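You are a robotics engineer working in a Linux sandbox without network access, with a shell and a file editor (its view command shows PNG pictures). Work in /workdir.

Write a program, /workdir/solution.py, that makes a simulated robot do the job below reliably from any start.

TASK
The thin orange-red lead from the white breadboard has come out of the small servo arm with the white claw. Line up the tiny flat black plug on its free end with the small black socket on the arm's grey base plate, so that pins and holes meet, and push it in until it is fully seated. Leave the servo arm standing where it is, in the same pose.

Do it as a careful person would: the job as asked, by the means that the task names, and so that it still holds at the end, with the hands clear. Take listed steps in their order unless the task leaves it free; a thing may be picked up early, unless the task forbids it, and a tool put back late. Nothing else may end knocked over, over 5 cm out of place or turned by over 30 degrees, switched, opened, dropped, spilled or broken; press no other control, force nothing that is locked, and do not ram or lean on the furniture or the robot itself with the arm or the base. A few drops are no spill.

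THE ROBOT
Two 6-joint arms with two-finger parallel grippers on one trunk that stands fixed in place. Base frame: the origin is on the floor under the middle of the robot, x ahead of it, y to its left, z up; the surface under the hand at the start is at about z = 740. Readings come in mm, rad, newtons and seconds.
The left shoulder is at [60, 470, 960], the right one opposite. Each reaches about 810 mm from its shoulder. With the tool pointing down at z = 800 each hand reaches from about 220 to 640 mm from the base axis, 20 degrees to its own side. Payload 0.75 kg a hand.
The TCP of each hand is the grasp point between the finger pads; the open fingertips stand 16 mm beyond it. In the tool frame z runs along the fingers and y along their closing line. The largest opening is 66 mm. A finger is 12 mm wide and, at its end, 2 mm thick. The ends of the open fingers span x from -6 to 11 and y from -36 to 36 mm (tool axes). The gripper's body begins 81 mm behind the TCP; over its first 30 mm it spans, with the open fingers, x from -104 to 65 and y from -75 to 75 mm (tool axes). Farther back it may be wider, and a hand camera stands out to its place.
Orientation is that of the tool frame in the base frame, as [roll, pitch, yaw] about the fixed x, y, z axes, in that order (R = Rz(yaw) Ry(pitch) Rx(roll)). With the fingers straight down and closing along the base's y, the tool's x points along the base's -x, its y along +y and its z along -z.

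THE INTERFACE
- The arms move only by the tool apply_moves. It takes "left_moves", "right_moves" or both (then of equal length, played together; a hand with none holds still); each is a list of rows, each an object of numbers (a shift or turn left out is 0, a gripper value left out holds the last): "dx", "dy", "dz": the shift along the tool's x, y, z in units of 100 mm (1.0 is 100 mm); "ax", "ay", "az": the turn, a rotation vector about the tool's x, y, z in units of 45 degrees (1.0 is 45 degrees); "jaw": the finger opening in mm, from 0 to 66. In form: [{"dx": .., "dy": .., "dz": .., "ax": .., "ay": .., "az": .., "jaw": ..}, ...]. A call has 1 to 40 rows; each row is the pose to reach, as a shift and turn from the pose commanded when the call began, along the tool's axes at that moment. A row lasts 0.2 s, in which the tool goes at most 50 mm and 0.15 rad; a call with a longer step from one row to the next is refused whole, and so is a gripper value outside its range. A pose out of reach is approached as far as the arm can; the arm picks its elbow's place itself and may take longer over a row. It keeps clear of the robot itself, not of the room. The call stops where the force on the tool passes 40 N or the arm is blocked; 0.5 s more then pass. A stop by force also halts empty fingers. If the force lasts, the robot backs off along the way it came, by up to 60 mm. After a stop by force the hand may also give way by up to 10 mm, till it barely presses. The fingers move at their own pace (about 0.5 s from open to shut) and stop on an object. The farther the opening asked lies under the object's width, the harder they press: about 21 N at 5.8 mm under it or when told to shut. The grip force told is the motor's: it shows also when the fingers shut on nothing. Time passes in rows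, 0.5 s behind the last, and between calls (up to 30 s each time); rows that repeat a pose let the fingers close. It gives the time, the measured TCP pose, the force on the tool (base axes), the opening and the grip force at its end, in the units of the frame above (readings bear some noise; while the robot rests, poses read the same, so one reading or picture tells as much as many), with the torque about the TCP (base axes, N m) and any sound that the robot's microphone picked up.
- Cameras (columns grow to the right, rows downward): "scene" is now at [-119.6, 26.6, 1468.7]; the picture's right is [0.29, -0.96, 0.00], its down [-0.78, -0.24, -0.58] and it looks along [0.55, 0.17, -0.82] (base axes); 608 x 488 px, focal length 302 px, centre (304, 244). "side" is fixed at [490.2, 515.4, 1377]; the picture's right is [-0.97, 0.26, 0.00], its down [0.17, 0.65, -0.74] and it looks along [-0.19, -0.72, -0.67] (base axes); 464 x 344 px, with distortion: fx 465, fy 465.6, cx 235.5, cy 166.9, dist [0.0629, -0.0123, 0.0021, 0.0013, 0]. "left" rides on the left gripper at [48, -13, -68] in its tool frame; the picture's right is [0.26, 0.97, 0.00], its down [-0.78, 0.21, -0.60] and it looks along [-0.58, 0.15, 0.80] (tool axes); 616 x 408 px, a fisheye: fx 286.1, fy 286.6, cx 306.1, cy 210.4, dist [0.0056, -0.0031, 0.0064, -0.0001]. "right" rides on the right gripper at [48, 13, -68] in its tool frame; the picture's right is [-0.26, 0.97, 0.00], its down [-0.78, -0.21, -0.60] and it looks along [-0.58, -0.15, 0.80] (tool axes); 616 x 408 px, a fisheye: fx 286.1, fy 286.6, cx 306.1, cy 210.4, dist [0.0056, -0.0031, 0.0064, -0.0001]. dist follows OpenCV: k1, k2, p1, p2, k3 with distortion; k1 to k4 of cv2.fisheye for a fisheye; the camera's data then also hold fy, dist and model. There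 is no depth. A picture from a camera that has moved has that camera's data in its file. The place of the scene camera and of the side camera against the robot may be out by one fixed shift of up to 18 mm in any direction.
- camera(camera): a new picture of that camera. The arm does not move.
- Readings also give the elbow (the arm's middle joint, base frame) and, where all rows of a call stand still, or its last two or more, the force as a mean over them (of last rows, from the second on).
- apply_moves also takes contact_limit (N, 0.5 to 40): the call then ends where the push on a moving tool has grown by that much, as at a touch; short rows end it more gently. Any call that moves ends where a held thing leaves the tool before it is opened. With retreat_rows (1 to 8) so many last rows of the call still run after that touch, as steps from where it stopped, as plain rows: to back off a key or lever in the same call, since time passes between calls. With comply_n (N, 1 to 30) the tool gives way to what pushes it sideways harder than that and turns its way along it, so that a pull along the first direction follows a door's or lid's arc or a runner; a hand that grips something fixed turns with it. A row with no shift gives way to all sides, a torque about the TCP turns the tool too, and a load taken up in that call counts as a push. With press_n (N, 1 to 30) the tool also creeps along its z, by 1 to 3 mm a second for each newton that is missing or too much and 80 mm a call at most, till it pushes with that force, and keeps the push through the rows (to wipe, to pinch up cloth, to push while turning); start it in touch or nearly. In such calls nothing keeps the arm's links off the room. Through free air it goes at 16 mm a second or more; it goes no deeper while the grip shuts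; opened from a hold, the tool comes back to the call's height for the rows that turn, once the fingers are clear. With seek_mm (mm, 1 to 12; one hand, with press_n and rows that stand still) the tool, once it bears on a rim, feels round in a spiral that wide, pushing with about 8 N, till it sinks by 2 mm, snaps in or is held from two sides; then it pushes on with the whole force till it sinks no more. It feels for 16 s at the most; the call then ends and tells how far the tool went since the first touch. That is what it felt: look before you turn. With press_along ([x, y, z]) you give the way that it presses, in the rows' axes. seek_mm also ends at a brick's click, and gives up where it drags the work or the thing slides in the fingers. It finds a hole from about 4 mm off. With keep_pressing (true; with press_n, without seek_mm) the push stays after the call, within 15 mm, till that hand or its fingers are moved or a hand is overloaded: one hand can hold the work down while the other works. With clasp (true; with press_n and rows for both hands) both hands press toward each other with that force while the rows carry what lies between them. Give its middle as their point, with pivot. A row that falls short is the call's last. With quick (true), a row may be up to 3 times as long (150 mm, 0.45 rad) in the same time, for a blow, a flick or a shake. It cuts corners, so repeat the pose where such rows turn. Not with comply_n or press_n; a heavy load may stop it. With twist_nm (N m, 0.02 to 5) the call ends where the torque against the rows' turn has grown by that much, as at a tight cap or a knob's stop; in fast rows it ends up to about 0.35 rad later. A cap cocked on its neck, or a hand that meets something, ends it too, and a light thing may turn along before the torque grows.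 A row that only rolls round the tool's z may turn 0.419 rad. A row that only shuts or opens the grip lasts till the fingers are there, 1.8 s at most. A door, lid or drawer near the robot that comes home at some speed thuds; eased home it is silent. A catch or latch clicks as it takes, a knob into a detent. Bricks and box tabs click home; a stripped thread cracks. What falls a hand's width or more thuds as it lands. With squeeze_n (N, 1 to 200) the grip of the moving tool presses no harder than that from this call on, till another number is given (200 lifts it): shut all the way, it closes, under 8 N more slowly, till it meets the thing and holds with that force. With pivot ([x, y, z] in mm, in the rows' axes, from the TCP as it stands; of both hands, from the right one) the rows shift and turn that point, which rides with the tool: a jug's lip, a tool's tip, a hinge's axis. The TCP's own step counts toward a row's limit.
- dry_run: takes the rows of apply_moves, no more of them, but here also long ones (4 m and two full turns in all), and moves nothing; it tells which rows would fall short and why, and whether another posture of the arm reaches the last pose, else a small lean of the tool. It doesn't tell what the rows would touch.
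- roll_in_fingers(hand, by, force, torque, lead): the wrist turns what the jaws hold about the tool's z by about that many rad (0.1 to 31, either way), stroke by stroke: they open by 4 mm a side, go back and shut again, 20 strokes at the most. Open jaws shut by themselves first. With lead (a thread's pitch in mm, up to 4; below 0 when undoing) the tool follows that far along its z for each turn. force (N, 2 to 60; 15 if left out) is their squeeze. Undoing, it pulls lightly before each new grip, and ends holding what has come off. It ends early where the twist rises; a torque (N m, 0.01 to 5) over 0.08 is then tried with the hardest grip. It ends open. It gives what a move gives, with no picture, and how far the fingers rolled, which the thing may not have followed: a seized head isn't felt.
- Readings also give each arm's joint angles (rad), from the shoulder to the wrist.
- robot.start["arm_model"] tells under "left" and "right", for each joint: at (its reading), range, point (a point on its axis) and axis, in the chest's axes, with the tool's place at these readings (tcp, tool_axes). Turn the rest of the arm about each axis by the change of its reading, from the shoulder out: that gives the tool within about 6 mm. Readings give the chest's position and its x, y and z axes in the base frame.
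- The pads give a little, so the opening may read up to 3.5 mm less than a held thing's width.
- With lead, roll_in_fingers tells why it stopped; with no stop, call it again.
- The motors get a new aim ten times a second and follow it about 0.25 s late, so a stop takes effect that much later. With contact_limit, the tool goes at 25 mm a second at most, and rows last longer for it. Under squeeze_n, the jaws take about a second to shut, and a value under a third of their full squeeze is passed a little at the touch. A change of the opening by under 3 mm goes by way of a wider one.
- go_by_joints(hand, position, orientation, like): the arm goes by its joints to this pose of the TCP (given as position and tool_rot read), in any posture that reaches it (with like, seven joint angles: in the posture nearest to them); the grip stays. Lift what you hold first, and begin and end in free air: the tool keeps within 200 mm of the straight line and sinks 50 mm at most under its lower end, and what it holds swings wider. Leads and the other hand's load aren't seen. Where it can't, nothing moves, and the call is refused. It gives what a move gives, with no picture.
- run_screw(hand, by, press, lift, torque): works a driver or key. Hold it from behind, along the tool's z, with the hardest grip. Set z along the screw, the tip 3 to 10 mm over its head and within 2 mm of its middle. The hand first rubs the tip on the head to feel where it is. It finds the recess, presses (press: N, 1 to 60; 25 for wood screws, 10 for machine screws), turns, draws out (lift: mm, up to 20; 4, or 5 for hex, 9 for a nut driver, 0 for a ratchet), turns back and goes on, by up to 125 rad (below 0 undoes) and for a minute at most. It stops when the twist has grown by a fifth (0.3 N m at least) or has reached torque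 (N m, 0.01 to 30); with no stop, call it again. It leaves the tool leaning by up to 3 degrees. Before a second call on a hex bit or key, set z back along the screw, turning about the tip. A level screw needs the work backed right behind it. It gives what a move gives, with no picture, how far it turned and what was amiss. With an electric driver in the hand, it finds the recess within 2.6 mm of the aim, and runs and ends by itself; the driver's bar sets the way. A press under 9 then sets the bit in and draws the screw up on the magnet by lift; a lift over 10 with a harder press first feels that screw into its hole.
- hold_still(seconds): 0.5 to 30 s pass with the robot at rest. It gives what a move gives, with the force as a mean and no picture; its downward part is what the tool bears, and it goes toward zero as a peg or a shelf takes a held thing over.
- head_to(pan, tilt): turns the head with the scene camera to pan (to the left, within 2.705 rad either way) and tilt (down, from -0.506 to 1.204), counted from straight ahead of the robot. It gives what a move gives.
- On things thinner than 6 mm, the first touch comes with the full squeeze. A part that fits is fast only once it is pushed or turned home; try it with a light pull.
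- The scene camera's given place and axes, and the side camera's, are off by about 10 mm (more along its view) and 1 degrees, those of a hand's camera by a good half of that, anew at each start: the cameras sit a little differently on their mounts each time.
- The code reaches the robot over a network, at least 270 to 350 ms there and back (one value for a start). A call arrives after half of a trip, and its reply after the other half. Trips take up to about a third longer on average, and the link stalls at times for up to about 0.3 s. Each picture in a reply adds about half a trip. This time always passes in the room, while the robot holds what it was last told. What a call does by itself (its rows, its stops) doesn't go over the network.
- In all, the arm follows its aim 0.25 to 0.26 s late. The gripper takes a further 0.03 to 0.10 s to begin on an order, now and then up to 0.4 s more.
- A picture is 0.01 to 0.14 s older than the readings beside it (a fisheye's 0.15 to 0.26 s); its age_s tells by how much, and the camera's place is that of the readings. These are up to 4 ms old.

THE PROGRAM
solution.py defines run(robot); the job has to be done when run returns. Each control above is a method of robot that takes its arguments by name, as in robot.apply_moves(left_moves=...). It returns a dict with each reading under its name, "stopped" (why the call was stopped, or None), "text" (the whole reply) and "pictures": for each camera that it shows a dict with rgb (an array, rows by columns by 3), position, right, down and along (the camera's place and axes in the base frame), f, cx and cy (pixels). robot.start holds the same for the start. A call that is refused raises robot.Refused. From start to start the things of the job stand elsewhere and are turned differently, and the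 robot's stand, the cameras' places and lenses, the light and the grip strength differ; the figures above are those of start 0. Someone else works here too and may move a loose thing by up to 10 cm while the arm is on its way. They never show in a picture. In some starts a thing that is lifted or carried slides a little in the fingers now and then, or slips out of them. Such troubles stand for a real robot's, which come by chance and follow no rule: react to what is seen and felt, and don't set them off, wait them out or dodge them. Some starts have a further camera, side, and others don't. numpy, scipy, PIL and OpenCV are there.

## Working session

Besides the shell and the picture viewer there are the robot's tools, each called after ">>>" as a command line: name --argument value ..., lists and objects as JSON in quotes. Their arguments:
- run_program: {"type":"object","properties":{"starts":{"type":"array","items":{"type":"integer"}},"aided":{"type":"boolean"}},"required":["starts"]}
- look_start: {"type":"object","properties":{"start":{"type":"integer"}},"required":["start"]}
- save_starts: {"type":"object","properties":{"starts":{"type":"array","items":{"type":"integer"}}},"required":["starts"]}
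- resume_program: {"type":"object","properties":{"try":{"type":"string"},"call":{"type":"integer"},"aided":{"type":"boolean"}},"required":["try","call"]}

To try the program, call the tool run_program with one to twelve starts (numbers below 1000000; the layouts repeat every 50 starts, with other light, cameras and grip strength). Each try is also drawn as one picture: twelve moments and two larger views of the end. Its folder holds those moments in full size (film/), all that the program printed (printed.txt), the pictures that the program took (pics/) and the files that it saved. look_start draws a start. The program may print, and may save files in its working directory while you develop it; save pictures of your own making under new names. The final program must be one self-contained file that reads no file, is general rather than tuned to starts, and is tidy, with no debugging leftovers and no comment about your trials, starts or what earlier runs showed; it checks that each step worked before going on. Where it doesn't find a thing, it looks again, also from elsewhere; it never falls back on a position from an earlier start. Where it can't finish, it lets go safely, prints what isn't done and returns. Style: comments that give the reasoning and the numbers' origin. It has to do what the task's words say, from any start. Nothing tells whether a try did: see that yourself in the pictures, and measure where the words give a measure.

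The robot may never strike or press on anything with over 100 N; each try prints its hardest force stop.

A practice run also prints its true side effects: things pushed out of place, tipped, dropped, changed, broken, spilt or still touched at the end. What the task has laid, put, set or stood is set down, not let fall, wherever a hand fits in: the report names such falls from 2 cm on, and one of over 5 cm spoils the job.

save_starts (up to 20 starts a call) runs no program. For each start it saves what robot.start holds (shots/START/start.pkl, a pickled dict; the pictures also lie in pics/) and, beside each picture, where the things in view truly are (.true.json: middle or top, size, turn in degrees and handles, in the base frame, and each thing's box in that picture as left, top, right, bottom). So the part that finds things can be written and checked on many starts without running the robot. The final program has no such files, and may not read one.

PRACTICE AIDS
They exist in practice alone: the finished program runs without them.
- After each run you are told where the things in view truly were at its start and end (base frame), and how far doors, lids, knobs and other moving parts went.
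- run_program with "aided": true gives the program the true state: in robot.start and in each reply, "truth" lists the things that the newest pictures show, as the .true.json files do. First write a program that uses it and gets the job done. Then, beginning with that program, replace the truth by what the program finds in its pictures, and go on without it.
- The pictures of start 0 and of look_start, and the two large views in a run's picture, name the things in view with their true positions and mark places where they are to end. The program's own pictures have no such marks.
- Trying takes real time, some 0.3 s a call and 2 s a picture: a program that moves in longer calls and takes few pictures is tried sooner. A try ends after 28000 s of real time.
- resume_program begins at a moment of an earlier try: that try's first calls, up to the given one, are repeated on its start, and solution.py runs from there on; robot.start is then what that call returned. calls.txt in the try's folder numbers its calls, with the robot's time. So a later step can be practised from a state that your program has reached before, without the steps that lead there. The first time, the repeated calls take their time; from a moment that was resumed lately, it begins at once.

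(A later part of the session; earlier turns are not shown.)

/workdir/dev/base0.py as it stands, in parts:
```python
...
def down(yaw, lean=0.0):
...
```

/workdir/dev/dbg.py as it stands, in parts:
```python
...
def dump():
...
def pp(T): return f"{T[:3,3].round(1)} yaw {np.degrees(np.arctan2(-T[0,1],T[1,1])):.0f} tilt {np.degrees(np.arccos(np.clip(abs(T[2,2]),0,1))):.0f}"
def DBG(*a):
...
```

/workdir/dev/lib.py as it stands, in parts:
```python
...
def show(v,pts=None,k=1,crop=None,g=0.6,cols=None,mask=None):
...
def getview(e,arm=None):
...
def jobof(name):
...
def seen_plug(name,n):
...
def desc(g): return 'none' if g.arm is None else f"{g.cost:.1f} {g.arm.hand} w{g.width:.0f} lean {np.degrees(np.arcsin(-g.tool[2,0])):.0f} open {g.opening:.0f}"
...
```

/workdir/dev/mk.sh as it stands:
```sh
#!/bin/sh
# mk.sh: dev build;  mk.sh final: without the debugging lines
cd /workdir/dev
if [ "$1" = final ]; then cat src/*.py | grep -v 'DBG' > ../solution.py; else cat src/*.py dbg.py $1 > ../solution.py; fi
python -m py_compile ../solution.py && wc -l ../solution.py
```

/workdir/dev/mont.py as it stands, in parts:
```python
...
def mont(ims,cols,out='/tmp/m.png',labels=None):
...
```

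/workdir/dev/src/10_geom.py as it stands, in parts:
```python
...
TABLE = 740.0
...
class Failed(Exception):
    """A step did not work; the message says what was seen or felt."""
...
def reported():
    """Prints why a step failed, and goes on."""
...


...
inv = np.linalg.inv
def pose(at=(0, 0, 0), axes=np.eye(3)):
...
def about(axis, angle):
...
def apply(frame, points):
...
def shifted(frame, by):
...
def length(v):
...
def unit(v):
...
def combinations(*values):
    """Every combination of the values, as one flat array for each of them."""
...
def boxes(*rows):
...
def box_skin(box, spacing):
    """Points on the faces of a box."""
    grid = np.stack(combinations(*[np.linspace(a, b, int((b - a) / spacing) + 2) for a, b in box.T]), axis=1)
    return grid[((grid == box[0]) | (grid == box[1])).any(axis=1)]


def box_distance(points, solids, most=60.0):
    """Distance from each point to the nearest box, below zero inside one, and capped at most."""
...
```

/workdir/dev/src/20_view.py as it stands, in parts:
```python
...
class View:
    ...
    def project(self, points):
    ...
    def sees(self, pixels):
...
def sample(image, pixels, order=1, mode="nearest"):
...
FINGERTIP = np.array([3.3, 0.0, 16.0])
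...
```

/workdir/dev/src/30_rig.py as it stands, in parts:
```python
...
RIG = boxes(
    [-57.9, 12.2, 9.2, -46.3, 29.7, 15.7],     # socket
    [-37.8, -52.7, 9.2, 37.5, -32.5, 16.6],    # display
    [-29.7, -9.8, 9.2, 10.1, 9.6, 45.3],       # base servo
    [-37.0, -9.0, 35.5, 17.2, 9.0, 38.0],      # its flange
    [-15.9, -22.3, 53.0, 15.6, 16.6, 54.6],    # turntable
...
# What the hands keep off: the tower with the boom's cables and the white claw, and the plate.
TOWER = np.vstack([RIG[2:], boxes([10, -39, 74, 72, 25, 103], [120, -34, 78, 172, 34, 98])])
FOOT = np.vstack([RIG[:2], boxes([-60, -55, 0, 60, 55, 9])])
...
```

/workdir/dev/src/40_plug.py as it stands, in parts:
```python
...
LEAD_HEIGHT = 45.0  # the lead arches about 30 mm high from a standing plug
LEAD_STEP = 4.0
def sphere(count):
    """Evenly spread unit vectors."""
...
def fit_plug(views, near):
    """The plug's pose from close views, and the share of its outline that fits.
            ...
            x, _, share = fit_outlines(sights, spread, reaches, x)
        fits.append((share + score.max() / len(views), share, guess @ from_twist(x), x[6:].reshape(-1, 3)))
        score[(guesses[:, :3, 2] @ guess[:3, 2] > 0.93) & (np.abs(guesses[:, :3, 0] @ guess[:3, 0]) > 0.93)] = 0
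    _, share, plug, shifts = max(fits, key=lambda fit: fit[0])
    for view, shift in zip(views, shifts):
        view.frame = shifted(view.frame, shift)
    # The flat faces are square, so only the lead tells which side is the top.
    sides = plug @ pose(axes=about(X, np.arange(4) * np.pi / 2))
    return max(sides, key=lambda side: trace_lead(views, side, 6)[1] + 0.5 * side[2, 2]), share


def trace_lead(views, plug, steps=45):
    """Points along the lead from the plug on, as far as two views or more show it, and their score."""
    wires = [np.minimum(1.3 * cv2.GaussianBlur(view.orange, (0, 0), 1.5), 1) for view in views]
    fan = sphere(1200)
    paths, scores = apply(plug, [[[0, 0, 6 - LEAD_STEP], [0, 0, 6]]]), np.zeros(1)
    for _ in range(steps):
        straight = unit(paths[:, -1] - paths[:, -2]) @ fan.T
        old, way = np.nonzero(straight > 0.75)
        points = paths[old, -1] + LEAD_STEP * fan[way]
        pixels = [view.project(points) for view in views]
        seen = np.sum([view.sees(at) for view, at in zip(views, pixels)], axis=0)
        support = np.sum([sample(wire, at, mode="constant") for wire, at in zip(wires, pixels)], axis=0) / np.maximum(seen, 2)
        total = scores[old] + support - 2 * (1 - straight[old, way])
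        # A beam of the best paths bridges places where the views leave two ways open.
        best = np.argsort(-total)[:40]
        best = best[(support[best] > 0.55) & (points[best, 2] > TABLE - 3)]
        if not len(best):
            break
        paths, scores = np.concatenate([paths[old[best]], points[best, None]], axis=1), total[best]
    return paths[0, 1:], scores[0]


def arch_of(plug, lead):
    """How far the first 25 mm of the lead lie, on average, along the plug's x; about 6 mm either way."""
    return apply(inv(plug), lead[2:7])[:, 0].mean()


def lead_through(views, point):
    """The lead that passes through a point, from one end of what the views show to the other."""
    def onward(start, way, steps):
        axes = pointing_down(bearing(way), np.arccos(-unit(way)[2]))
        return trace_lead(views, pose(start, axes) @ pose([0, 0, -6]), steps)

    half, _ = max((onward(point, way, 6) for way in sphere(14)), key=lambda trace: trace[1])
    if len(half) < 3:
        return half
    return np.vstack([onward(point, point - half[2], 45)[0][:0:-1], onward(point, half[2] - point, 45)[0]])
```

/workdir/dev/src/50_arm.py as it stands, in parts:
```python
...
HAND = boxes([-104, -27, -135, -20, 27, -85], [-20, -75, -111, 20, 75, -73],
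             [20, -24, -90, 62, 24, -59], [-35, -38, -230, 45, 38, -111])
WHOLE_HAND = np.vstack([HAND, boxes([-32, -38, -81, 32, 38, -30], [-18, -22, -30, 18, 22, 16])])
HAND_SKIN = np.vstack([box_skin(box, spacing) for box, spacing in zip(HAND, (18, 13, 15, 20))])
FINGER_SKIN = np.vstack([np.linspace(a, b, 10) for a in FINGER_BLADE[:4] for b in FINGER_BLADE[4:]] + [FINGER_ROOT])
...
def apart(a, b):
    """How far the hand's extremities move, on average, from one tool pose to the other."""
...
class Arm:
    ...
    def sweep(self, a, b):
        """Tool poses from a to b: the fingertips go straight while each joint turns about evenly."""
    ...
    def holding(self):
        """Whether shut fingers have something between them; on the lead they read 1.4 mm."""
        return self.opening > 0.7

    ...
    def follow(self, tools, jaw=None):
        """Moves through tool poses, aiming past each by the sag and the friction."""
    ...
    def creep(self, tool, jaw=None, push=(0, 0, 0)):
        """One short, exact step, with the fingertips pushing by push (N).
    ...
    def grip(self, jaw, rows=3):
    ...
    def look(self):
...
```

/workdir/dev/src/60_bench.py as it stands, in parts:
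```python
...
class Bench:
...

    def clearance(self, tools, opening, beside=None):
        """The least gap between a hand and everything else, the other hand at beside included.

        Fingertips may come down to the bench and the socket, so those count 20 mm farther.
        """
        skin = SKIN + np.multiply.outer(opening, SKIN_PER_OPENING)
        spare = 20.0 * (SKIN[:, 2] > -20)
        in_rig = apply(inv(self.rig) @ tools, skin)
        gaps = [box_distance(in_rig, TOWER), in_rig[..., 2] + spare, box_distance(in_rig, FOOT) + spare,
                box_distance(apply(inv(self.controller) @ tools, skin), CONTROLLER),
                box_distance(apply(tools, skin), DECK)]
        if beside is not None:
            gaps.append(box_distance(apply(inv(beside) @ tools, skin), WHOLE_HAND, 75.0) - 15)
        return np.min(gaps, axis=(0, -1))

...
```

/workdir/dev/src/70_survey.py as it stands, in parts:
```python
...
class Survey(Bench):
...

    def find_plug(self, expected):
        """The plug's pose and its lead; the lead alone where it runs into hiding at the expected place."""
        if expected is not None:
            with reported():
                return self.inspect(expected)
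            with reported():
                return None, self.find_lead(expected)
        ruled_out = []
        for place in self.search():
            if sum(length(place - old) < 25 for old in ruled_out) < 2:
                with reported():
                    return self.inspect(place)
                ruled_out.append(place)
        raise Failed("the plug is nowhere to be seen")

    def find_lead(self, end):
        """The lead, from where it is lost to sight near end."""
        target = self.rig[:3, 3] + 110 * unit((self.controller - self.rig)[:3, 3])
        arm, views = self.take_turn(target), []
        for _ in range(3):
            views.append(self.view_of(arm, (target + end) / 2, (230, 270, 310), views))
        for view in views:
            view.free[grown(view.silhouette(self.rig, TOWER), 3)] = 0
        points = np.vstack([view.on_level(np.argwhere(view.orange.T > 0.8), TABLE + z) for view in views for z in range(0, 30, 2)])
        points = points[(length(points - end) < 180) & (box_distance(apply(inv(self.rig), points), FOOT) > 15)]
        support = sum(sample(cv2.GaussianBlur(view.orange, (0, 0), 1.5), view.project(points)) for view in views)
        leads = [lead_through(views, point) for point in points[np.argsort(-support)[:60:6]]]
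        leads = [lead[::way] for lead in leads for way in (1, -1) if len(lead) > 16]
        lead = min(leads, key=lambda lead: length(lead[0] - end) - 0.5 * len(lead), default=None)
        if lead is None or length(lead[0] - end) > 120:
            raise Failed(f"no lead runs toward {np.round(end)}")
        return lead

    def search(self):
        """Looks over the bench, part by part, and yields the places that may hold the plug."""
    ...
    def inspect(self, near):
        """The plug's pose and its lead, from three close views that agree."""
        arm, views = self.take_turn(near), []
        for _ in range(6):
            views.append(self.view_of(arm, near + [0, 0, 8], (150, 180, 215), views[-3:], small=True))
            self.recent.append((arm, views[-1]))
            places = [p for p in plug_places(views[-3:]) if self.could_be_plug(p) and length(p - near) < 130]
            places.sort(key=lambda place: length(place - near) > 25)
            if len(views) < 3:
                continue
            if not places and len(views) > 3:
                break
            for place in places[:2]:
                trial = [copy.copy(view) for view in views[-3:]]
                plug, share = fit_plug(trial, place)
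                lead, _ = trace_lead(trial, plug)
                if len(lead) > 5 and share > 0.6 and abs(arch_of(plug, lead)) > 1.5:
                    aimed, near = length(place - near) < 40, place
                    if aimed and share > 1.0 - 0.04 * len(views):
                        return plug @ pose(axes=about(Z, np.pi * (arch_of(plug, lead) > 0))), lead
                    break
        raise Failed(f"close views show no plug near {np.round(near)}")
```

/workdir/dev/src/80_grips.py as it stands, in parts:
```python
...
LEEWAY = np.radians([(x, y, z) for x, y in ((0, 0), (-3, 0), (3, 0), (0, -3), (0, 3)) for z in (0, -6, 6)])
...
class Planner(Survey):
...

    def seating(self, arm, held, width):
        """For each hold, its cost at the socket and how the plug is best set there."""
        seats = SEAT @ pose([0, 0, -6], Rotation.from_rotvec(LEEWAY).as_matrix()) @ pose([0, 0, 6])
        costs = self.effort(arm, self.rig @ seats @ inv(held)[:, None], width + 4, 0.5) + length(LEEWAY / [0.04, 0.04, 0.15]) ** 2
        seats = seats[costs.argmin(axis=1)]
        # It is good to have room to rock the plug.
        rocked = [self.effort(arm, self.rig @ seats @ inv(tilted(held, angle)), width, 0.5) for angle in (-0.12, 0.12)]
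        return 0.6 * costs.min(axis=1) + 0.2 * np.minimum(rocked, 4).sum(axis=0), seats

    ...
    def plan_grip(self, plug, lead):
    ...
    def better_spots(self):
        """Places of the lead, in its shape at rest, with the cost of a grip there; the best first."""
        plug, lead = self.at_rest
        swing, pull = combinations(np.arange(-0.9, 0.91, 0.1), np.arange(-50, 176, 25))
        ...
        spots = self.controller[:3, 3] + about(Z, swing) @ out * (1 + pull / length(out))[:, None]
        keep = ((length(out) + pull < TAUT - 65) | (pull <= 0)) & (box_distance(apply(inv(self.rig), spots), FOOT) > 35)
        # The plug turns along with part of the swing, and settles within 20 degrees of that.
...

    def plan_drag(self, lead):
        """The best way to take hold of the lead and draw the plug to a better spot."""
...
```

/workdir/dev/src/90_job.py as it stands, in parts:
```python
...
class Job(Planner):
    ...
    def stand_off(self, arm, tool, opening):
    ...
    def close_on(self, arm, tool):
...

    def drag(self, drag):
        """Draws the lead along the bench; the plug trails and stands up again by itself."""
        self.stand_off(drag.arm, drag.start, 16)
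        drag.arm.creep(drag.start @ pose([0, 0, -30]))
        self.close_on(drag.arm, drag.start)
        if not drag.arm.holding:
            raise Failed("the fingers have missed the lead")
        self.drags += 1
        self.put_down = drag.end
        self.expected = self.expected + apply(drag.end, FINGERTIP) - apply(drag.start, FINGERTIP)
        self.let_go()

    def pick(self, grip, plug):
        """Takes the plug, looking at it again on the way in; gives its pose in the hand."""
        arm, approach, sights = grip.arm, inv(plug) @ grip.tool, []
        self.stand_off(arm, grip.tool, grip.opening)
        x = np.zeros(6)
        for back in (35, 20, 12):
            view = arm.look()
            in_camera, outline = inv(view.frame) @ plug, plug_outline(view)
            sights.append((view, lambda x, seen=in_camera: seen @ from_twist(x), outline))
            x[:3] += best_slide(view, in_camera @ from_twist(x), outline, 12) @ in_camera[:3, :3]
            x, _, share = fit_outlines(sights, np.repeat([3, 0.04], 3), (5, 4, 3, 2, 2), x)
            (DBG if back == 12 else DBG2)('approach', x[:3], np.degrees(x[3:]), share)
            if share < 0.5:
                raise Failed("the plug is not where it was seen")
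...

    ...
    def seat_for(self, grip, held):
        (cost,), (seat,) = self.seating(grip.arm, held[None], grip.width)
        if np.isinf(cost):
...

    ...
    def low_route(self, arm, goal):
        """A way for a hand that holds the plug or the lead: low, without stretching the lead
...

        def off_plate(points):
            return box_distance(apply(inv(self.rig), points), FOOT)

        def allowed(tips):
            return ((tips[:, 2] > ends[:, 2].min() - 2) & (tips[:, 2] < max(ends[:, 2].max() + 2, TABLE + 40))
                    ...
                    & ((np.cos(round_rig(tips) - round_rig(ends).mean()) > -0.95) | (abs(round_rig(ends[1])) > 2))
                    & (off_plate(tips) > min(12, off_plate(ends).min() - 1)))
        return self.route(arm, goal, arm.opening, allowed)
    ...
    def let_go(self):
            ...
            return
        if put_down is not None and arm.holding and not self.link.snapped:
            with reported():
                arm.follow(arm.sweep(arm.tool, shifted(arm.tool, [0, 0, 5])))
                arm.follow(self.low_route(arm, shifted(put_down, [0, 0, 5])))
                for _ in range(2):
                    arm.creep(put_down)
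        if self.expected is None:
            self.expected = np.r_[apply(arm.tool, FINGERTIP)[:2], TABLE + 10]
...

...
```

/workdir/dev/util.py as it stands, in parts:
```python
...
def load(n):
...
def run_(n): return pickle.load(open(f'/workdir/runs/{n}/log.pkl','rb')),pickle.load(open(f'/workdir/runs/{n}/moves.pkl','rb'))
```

View /tmp/a.png

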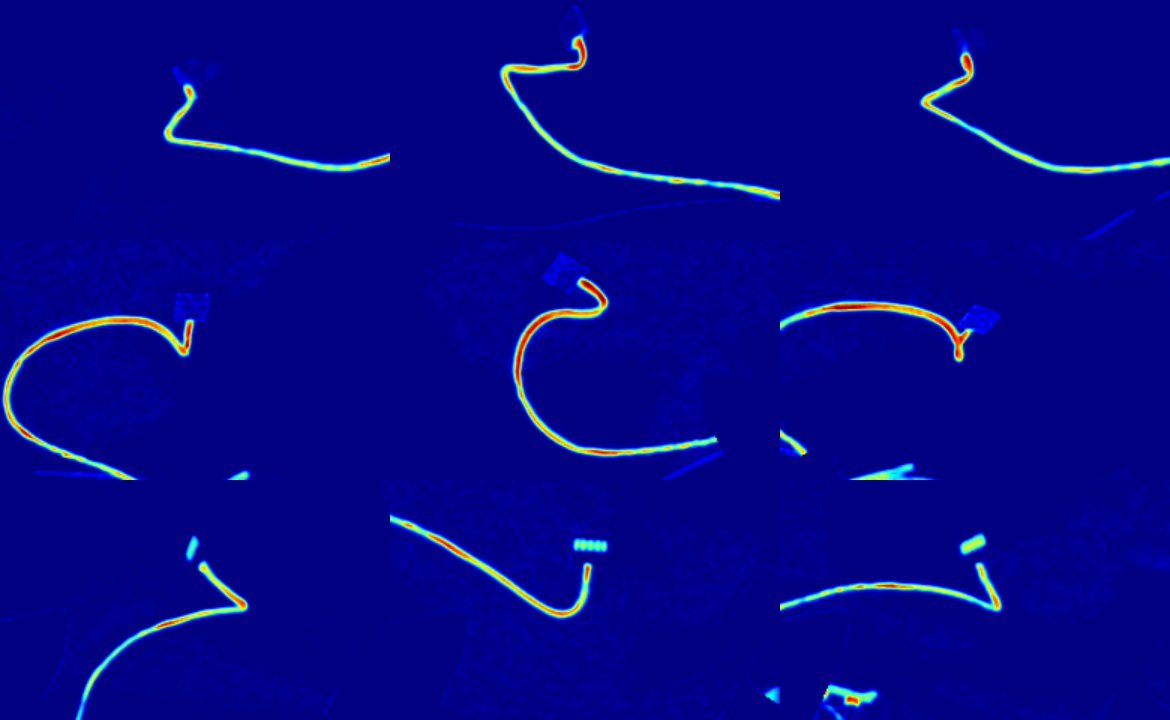

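```bash
cd /workdir/dev; cat > mkset.py <<'E'
from lib import *
import re
out=[]
for d in sorted(glob.glob('/workdir/runs/0[3-9]*/detail.txt')):
    name=d.split('/')[-2]
    for line in open(d):
        m=re.match(r'(\d+) arch',line)
        if m:
            try:
                plug,lead,V=seen_plug(name,int(m[1]))
                L,_=run_(name); E=[e for e in L if e['tag']=='view_of' and e['n']<=int(m[1])][-3:]
                out.append((name,int(m[1]),plug,E,[v.frame for v in V]))
            except Exception as e: print(name,m[1],e)
pickle.dump(out,open('/tmp/set.pkl','wb')); print(len(out))
E
python mkset.py
cat > t_trace.py <<'E'
from lib import *
import time
S=pickle.load(open('/tmp/set.pkl','rb'))
def trace2(views, plug, steps=45, gain=2.0, beam=80, cell=1.0, thr=0.6, bend=2,n=600):
    wires = [np.minimum(1.3 * cv2.GaussianBlur(np.minimum(gain*view.orange,1), (0, 0), 1.5), 1) for view in views]
    fan = sphere(n)
    paths, scores = apply(plug, [[[0, 0, 6 - LEAD_STEP], [0, 0, 6]]]), np.zeros(1)
    for _ in range(steps):
        straight = unit(paths[:, -1] - paths[:, -2]) @ fan.T
        old, way = np.nonzero(straight > 0.75)
        points = paths[old, -1] + LEAD_STEP * fan[way]
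        pixels = [view.project(points) for view in views]
        seen = np.sum([view.sees(at) for view, at in zip(views, pixels)], axis=0)
        support = np.sum([sample(wire, at, mode="constant") for wire, at in zip(wires, pixels)], axis=0) / np.maximum(seen, 2)
        total = scores[old] + support - bend * (1 - straight[old, way])
        best = np.argsort(-total)
        best = best[(support[best] > thr) & (points[best, 2] > TABLE - 3)]
        best = best[np.sort(np.unique(np.round(points[best]/cell), axis=0, return_index=True)[1])[:beam]]
        if not len(best):
            break
        paths, scores = np.concatenate([paths[old[best]], points[best, None]], axis=1), total[best]
    return paths[0, 1:], scores[0]
D=[]
for name,n,plug,E,F in S:
    V=[getview(e) for e in E]
    for v,f in zip(V,F): v.frame=f
    D.append((V,plug))
def test(f,**k):
    t=time.time(); o=[]
    for V,plug in D:
        lead,_=f(V,plug,**k); dist=np.max([sample(cv2.distanceTransform((v.orange<0.2).astype(np.uint8),cv2.DIST_L2,3),v.project(lead))*v.sees(v.project(lead)) for v in V],axis=0)
        o.append(f"{len(lead)}"+(f"!{np.argmax(dist>4)}" if (dist>4).any() else '')+('^' if lead[:,2].max()>785 else ''))
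    print(k,' '.join(o),'%.2fs'%((time.time()-t)/len(D)))
if __name__=='__main__':
    test(trace_lead); test(trace2); test(trace2,thr=0.7); test(trace2,thr=0.7,n=1200); test(trace2,thr=0.7,beam=40)
E
python t_trace.py
```

```text
40
{} 46 24 46 46 20 37 1!0^ 1!0 37!32 36 9!7 46 46 33 41 10!7 23 46 23 46 25 46 46 42 21 6 4 41 45 43 43 44 46 44 46 28 46 46 15!12 34 0.08s
{} 46 46 46 46 46 36 1!0^ 1!0 38!35 46!40 46 46 46 46 44 46 46 46 46 46 46 46 46 46 46 46 46 46 46 46 46 46 46 46 46 29 46 46 46 37 0.16s
{'thr': 0.7} 46 46 46 46 46 36 1!0^ 1!0 32 42 46 46 46 46 42 46 46 46 46 46 46 46 46 46 46 46 46 46 46 46 46 46 46 44 46 29 46 46 46 36 0.14s
{'thr': 0.7, 'n': 1200} 46 46 46 46 46 36 1!0^ 1!0 31 41 46 46 46 46 42 46 46 46 46 46 46 46 46 46 46 46 46 46 46 46 46 46 46 44 46 28 46 46 46 36 0.29s
{'thr': 0.7, 'beam': 40} 46 46 46 46 46 35 1!0^ 1!0 31 41 46 46 46 33 42 46 46 46 46 46 46 46 46 46 46 46 46 46 46 46 46 46 46 43 46 28 46 46 46 35 0.08s/workdir/dev/src/40_plug.py:134: RuntimeWarning: Mean of empty slice.
  return apply(inv(plug), lead[2:7])[:, 0].mean()
numpy/_core/_methods.py:144: RuntimeWarning: invalid value encountered in scalar divide
  ret = ret.dtype.type(ret / rcount)
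```

```bash
cd /workdir/dev; cp -r src /tmp/src_033; cat > ed.py <<'E'
def rep(f,a,b):
    p='/workdir/dev/src/'+f; s=open(p).read(); assert s.count(a)==1,(f,s.count(a),a); open(p,'w').write(s.replace(a,b))
def between(f,a,z,b):
    p='/workdir/dev/src/'+f; s=open(p).read(); assert s.count(a)==1,(f,s.count(a),a); i=s.index(a); j=s.index(z,i) if z else len(s); open(p,'w').write(s[:i]+b+s[j:])
E
python - <<'E'
from ed import *
between('40_plug.py','def trace_lead','def arch_of','''def trace_lead(views, plug, steps=45):
    """Points along the lead from the plug on, as far as the views agree on it, and their score."""
    wires = [np.minimum(1.3 * cv2.GaussianBlur(np.minimum(2 * view.orange, 1), (0, 0), 1.5), 1) for view in views]
    fan = sphere(600)
    paths, scores = apply(plug, [[[0, 0, 6 - LEAD_STEP], [0, 0, 6]]]), np.zeros(1)
    found = paths[0, 1:], 0.0
    for _ in range(steps):
        straight = unit(paths[:, -1] - paths[:, -2]) @ fan.T
        old, way = np.nonzero(straight > 0.75)
        points = paths[old, -1] + LEAD_STEP * fan[way]
        pixels = [view.project(points) for view in views]
        seen = np.sum([view.sees(at) for view, at in zip(views, pixels)], axis=0)
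        support = np.sum([sample(wire, at, mode="constant") for wire, at in zip(wires, pixels)], axis=0) / np.maximum(seen, 2)
        # A stretch that only two of three views show may be crossed, but it earns nothing.
        total = scores[old] + support - 0.7 - 2 * (1 - straight[old, way])
        best = np.argsort(-total)
        best = best[(support[best] > 0.6) & (np.abs(points[best, 2] - TABLE - 26) < 29)]
        if not len(best):
            break
        # The best path into each cubic millimetre goes on, as the views may leave two ways open.
        best = best[np.sort(np.unique(np.round(points[best]), axis=0, return_index=True)[1])[:80]]
        paths, scores = np.concatenate([paths[old[best]], points[best, None]], axis=1), total[best]
        if scores[0] > found[1]:
            found = paths[0, 1:], scores[0]
    return found


''')
rep('40_plug.py','trace_lead(views, side, 6)[1] + 0.5 * side[2, 2]','trace_lead(views, side, 8)[1] + 0.1 * side[2, 2]')
open('src/40_plug.py','a').write('''

def is_lead_end(views, plug, lead):
    """Whether the lead arches away from this plug; a dark wire crossing under it looks alike."""
    if len(lead) < 9 or abs(arch_of(plug, lead)) < 1.5:
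        return False
    return length(lead_through(views, lead[5])[[0, -1]] - plug[:3, 3]).min() < 25
''')
rep('30_rig.py','''TOWER = np.vstack([RIG[2:], boxes([10, -39, 74, 72, 25, 103], [120, -34, 78, 172, 34, 98])])''',
'''TOWER = np.vstack([RIG[2:], boxes([10, -27, 74, 72, 25, 103], [10, -39, 74, 72, 25, 95], [120, -34, 78, 172, 34, 98])])''')
rep('10_geom.py','''    grid = np.stack(combinations(*[np.linspace(a, b, int((b - a) / spacing) + 2) for a, b in box.T]), axis=1)
''','''    counts = ((box[1] - box[0]) / spacing).astype(int) + 2
    grid = np.stack(combinations(*map(np.linspace, *box, counts)), axis=1)
''')
rep('50_arm.py','zip(HAND, (18, 13, 15, 20))','zip(HAND, (18, (4, 13, 13), 15, 20))')
rep('50_arm.py','''"""Whether shut fingers have something between them; on the lead they read 1.4 mm."""
        return self.opening > 0.7''','''"""Whether shut fingers have something between them; the squeezed lead may not show."""
        return self.opening > 0.4''')
rep('70_survey.py','''if len(lead) > 5 and share > 0.6 and abs(arch_of(plug, lead)) > 1.5:''','''if share > 0.6 and is_lead_end(trial, plug, lead):''')
between('70_survey.py','    def find_plug','    def find_lead','''    def find_plug(self, expected):
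        """The plug's pose and its lead; the lead alone where it runs into hiding at the servo arm."""
        ruled_out = []
        for place in itertools.chain([] if expected is None else [expected], self.search(), [self.rig[:3, 3]]):
            if sum(length(place - old) < 25 for old in ruled_out) < 2:
                with reported():
                    return self.inspect(place)
                if self.off_plate(place) < 40:
                    with reported():
                        return None, self.find_lead(place)
                ruled_out.append(place)
        raise Failed("the plug is nowhere to be seen")

''')
rep('70_survey.py','''(box_distance(apply(inv(self.rig), points), FOOT) > 15)]''','''(self.off_plate(points) > 15)]''')
rep('70_survey.py','''if lead is None or length(lead[0] - end) > 120:''','''if lead is None or self.off_plate(lead[0]) > 50:''')
rep('60_bench.py','''    def clearance(self''','''    def off_plate(self, points):
        """How far points lie from the servo arm's base plate, up to 60 mm."""
        return box_distance(apply(inv(self.rig), points), FOOT)

    def clearance(self''')
rep('80_grips.py','(box_distance(apply(inv(self.rig), spots), FOOT) > 35)','(self.off_plate(spots) > 35)')
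rep('90_job.py','''        def off_plate(points):
            return box_distance(apply(inv(self.rig), points), FOOT)

''','')
rep('90_job.py','(off_plate(tips) > min(12, off_plate(ends).min() - 1))','(self.off_plate(tips) > min(12, self.off_plate(ends).min() - 1))')
between('90_job.py','    def drag(','    def pick(','''    def drag(self, drag):
        """Draws the lead along the bench; the plug trails and stands up again by itself."""
        arm = drag.arm
        self.stand_off(arm, drag.start, 16)
        arm.creep(drag.start @ pose([0, 0, -30]))
        self.close_on(arm, drag.start)
        self.drags += 1
        self.carry(arm, drag.end)
        self.put_down = drag.end
        # The lead is too thin to show in the opening, but the camera sees it leave the fingers.
        view = arm.look()
        seam = view.project(apply(arm.tool, np.linspace([14, 0, -6], [9, 0, 18], 25)))
        DBG('lead', arm.opening, float(sample(view.orange, seam).max()))
        if sample(view.orange, seam).max() < 0.3:
            raise Failed("the lead has not come along")
        self.expected = self.expected + apply(drag.end, FINGERTIP) - apply(drag.start, FINGERTIP)

    def carry(self, arm, goal):
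        """Takes what the hand holds to goal, just clear of the bench, and sets it down."""
        arm.follow(arm.sweep(arm.tool, shifted(arm.tool, [0, 0, 5])))
        arm.follow(self.low_route(arm, shifted(goal, [0, 0, 5])))
        for _ in range(2):
            arm.creep(goal)

''')
rep('90_job.py','''        if put_down is not None and arm.holding and not self.link.snapped:
            with reported():
                arm.follow(arm.sweep(arm.tool, shifted(arm.tool, [0, 0, 5])))
                arm.follow(self.low_route(arm, shifted(put_down, [0, 0, 5])))
                for _ in range(2):
                    arm.creep(put_down)
''','''        if put_down is not None and arm.holding and not self.link.snapped and apart(arm.tool, put_down) > 5:
            with reported():
                self.carry(arm, put_down)
''')
rep('80_grips.py','''    def seating(self, arm, held, width):''','''    def seating(self, arm, held, width, least=0.5):''')
rep('80_grips.py','''width + 4, 0.5) + length(LEEWAY''','''width + 4, least) + length(LEEWAY''')
rep('90_job.py','''self.seating(grip.arm, held[None], grip.width)''','''self.seating(grip.arm, held[None], grip.width, -0.5)''')
E
cat > a_.py <<'E'
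from t_trace import *
test(trace_lead)
o=[]
for (V,plug),s in zip(D,S):
    p,share=fit_plug([copy.copy(v) for v in V],plug[:3,3]); lead,_=trace_lead(V,plug); o.append((round(float(p[:3,2]@plug[:3,2]),2),int(is_lead_end(V,plug,lead)),round(length(lead_through(V, lead[5])[[0, -1]] - plug[:3, 3]).min()) if len(lead)>5 else 0))
print(o)
L,_=run_('033_start55'); E=[e for e in L if e['tag']=='view_of' and e['n']<=130][-3:]; V=[getview(e) for e in E]
p,share=fit_plug(V,np.array([583.6,56.3,750.2])); lead,_=trace_lead(V,p); print(share,len(lead),is_lead_end(V,p,lead),arch_of(p,lead))
B=jobof('033_start55'); print(B.off_plate(np.array([400.,-100,750])))
B.at_rest=seen_plug('033_start55',40)[:2]
for n in (40,68,101,128):
    plug,lead,V=seen_plug('033_start55',n); t=time.time(); g=B.plan_grip(plug,lead); t1=time.time(); d=B.plan_drag(lead); print(pp(plug),len(lead),desc(g),d.cost,d.arm and d.arm.hand,d.arm and apply(d.end,FINGERTIP)-apply(d.start,FINGERTIP),t1-t,time.time()-t1)
E
python a_.py
```

```text
{} 46 46 46 46 46 35 1!0^ 1!0 31 41 46 46 46 46 41 46 46 46 46 46 46 46 46 46 46 46 46 46 46 46 46 46 46 44 46 28 46 46 46 35 0.19s
[(1.0, 1, 6), (1.0, 1, 18), (1.0, 1, 4), (1.0, 0, 138), (1.0, 1, 7), (1.0, 0, 137), (1.0, 0, 0), (1.0, 0, 0), (0.92, 0, 62), (1.0, 1, 6), (1.0, 0, 127), (1.0, 1, 7), (1.0, 1, 3), (1.0, 0, 30), (1.0, 1, 6), (1.0, 1, 7), (1.0, 1, 4), (1.0, 1, 4), (1.0, 1, 7), (1.0, 1, 7), (1.0, 1, 6), (1.0, 1, 6), (1.0, 1, 6), (1.0, 1, 6), (1.0, 1, 7), (1.0, 1, 21), (1.0, 1, 17), (1.0, 1, 6), (1.0, 1, 6), (1.0, 1, 6), (1.0, 1, 7), (1.0, 1, 7), (1.0, 1, 4), (1.0, 1, 6), (1.0, 1, 6), (1.0, 1, 6), (1.0, 1, 7), (1.0, 1, 10), (1.0, 1, 8), (1.0, 1, 6)]
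0.8288288288288288 46 False -3.2394069494146605
1.0
[380.4  71.5 744.6] yaw 31 tilt 3 46 none 3.081599771817376 left [161.98 -60.06   0.  ] 3.309527635574341 10.499250411987305
[523.5   7.1 744.8] yaw 59 tilt 25 46 4.8 right w3 lean 25 open 19 2.4833616045469182 right [ 33.03 -61.09   0.  ] 3.1597185134887695 10.029224634170532
[516.  -20.  744.2] yaw 73 tilt 31 46 2.1 right w12 lean 26 open 40 2.434597252685468 right [ 27.39 -53.19   0.  ] 3.011911153793335 10.396978378295898
[493.5 -16.5 742.6] yaw 60 tilt 87 46 none 2.3129759601001023 right [ 46.2  -61.49   0.  ] 3.03579044342041 10.16630506515503
```

```bash
cd /workdir/dev; python - <<'E'
from ed import *
rep('40_plug.py','''        if not len(best):
            break
        # The best path into each cubic millimetre goes on, as the views may leave two ways open.
        best = best[np.sort(np.unique(np.round(points[best]), axis=0, return_index=True)[1])[:80]]
''','''        # The best path into each cubic millimetre goes on, unless it has doubled back on itself.
        best = best[np.sort(np.unique(np.round(points[best]), axis=0, return_index=True)[1])[:80]]
        best = best[length(paths[old[best], :-1] - points[best, None]).min(axis=1) > 6]
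        if not len(best):
            break
''')
E
sed -i '/^B=jobof/,$d' a_.py; python a_.py; ./mk.sh
```

```text
{} 46 46 46 46 46 35 1!0^ 1!0 31 41 46 46 46 46 41 46 46 46 46 46 46 46 46 46 46 46 46 46 46 46 46 46 46 44 46 28 46 46 46 35 0.17s
[(1.0, 1, 6), (1.0, 0, 55), (1.0, 1, 4), (1.0, 0, 138), (1.0, 1, 7), (1.0, 0, 137), (1.0, 0, 0), (1.0, 0, 0), (0.92, 0, 62), (1.0, 1, 6), (1.0, 0, 127), (1.0, 1, 7), (1.0, 1, 3), (1.0, 0, 30), (1.0, 1, 6), (1.0, 1, 7), (1.0, 1, 4), (1.0, 1, 4), (1.0, 1, 7), (1.0, 1, 7), (1.0, 1, 6), (1.0, 1, 6), (1.0, 1, 6), (1.0, 1, 6), (1.0, 0, 87), (1.0, 1, 21), (1.0, 1, 17), (1.0, 1, 6), (1.0, 1, 6), (1.0, 1, 6), (1.0, 1, 7), (1.0, 1, 7), (1.0, 1, 4), (1.0, 1, 6), (1.0, 1, 6), (1.0, 1, 6), (1.0, 1, 7), (1.0, 1, 10), (1.0, 1, 8), (1.0, 1, 6)]
0.8288288288288288 46 False -3.2394069494146605
1688 ../solution.py
```

```bash
cd /workdir/dev; cat > a_.py <<'E'
from t_trace import *
ims=[]
for i in (1,3,5,8,10):
    V,plug=D[i]; lead,_=trace_lead(V,plug); t=lead_through(V,lead[5]); print(S[i][:2],len(t))
    for v in V:
        c=v.project(plug[:3,3]); c=np.clip(c,(150,100),(466,308)).astype(int); ims.append(show(v,v.project(t),k=1.2,crop=(c[0]-150,c[1]-70,c[0]+150,c[1]+100),g=0.9))
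        for p in v.project(t): cv2.circle(ims[-1],((p-c+[150,70])*1.2).astype(int).tolist(),1,(0,200,0),-1)
mont(ims,3,'/tmp/a.png')
E
python a_.py
```

```text
('030_start51', 62) 76
('030_start53', 38) 91
('030_start53', 290) 75
('030_start53', 1307) 48
('030_start54', 64) 91
```

View /tmp/a.png

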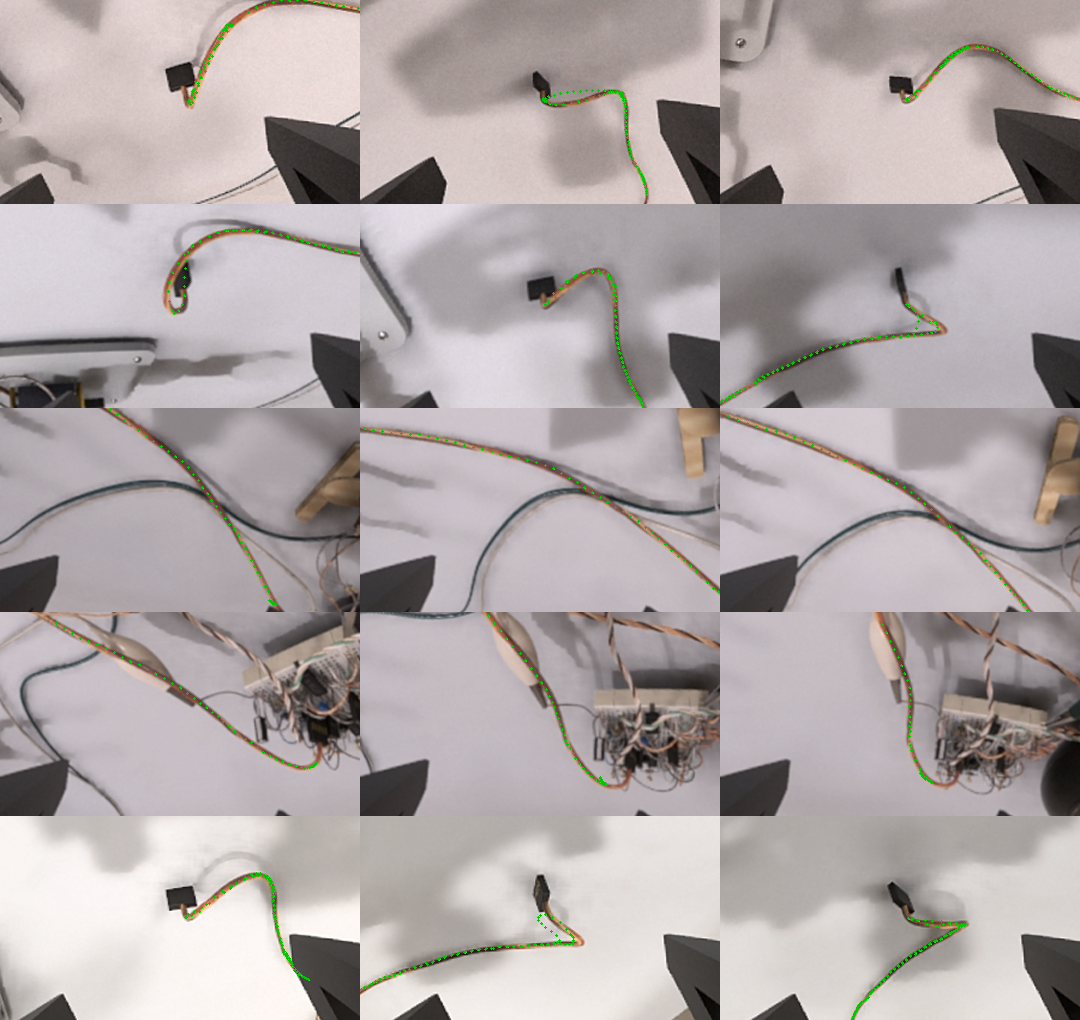

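```bash
cd /workdir/dev; python - <<'E'
from ed import *
between('40_plug.py','def trace_lead','def arch_of','''def trace_lead(views, plug, steps=45):
    """Points along the lead from the plug on, as far as all views agree on it, and their score."""
    wires = [np.minimum(1.3 * cv2.GaussianBlur(np.minimum(2 * view.orange, 1), (0, 0), 1.5), 1) for view in views]
    fan = sphere(600)
    paths, scores = apply(plug, [[[0, 0, 6 - LEAD_STEP], [0, 0, 6]]]), np.zeros(1)
    for _ in range(steps):
        straight = unit(paths[:, -1] - paths[:, -2]) @ fan.T
        old, way = np.nonzero(straight > 0.75)
        points = paths[old, -1] + LEAD_STEP * fan[way]
        pixels = [view.project(points) for view in views]
        seen = np.sum([view.sees(at) for view, at in zip(views, pixels)], axis=0)
        support = np.sum([sample(wire, at, mode="constant") for wire, at in zip(wires, pixels)], axis=0) / np.maximum(seen, 2)
        total = scores[old] + support - 2 * (1 - straight[old, way])
        best = np.argsort(-total)
        best = best[(support[best] > 0.73) & (points[best, 2] > TABLE - 3) & (points[best, 2] < TABLE + LEAD_HEIGHT + 10)]
        # The best path into each cubic millimetre goes on, unless it has doubled back on itself.
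        best = best[np.sort(np.unique(np.round(points[best]), axis=0, return_index=True)[1])[:80]]
        best = best[length(paths[old[best], :-1] - points[best, None]).min(axis=1) > 6]
        if not len(best):
            break
        paths, scores = np.concatenate([paths[old[best]], points[best, None]], axis=1), total[best]
    return paths[0, 1:], scores[0]


''')
rep('40_plug.py','trace_lead(views, side, 8)[1] + 0.1 * side[2, 2]','trace_lead(views, side, 6)[1] + 0.2 * side[2, 2]')
between('40_plug.py','def is_lead_end',None,'''def is_lead_end(views, plug, lead):
    """Whether the lead ends at this plug, in an arch; a dark wire that crosses under it looks alike."""
    if len(lead) < 9 or abs(arch_of(plug, lead)) < 1.5:
        return False
    return length(lead_through(views, lead[5], 15)[:, None] - lead).min(axis=1).max() < 25
''')
rep('40_plug.py','def lead_through(views, point):','def lead_through(views, point, reach=45):')
rep('40_plug.py','onward(point, point - half[2], 45)[0][:0:-1], onward(point, half[2] - point, 45)[0]','onward(point, point - half[2], reach)[0][:0:-1], onward(point, half[2] - point, reach)[0]')
E
cat > a_.py <<'E'
from t_trace import *
test(trace_lead)
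o=[]
for (V,plug),s in zip(D,S):
    p,share=fit_plug([copy.copy(v) for v in V],plug[:3,3]); lead,_=trace_lead(V,plug); sc=sorted(trace_lead(V,s,6)[1] for s in plug @ pose(axes=about(X, np.arange(4) * np.pi / 2))); o.append((round(float(p[:3,2]@plug[:3,2]),1),round(float(sc[-1]-sc[-2]),1),int(is_lead_end(V,plug,lead)),round(length(lead_through(V, lead[5],15)[:,None] - lead).min(1).max()) if len(lead)>5 else 0))
print(o)
E
python a_.py; ./mk.sh
```

```text
{} 46 46 46 46 46 36 1!0^ 1!0 31 41 46 46 46 46 42 46 46 46 46 46 46 46 46 46 46 46 46 43 46 46 46 46 46 43 46 29 46 46 46 36 0.16s
[(1.0, 5.6, 1, 3), (1.0, 2.8, 1, 23), (1.0, 5.6, 1, 4), (1.0, 5.6, 1, 3), (1.0, 5.6, 1, 4), (-0.0, 0.0, 0, 40), (1.0, 0.0, 0, 0), (1.0, 0.0, 0, 0), (0.9, 0.6, 0, 40), (1.0, 5.5, 1, 2), (1.0, 5.7, 1, 3), (1.0, 5.6, 1, 3), (1.0, 5.6, 1, 8), (1.0, 5.7, 1, 15), (1.0, 5.5, 1, 2), (1.0, 5.6, 1, 4), (1.0, 5.7, 1, 5), (1.0, 5.7, 1, 3), (1.0, 5.5, 1, 2), (1.0, 5.6, 1, 3), (1.0, 5.5, 1, 3), (1.0, 5.5, 1, 2), (1.0, 5.5, 1, 2), (1.0, 5.5, 1, 3), (1.0, 5.5, 1, 8), (1.0, 5.1, 1, 6), (1.0, 4.4, 1, 6), (1.0, 5.6, 1, 3), (1.0, 5.7, 1, 3), (1.0, 5.7, 1, 4), (1.0, 5.6, 1, 3), (1.0, 5.6, 1, 3), (1.0, 5.6, 1, 4), (1.0, 5.6, 1, 4), (1.0, 5.6, 1, 3), (1.0, 5.6, 1, 1), (1.0, 5.5, 1, 3), (1.0, 5.5, 1, 2), (1.0, 5.5, 1, 3), (1.0, 5.4, 1, 3)]
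1684 ../solution.py
```

```bash
cd /workdir/dev; sed -i 's/.min(axis=1).max() < 25/.min(axis=1).max() < 32/' src/40_plug.py; ./mk.sh
```

```text
1684 ../solution.py
```

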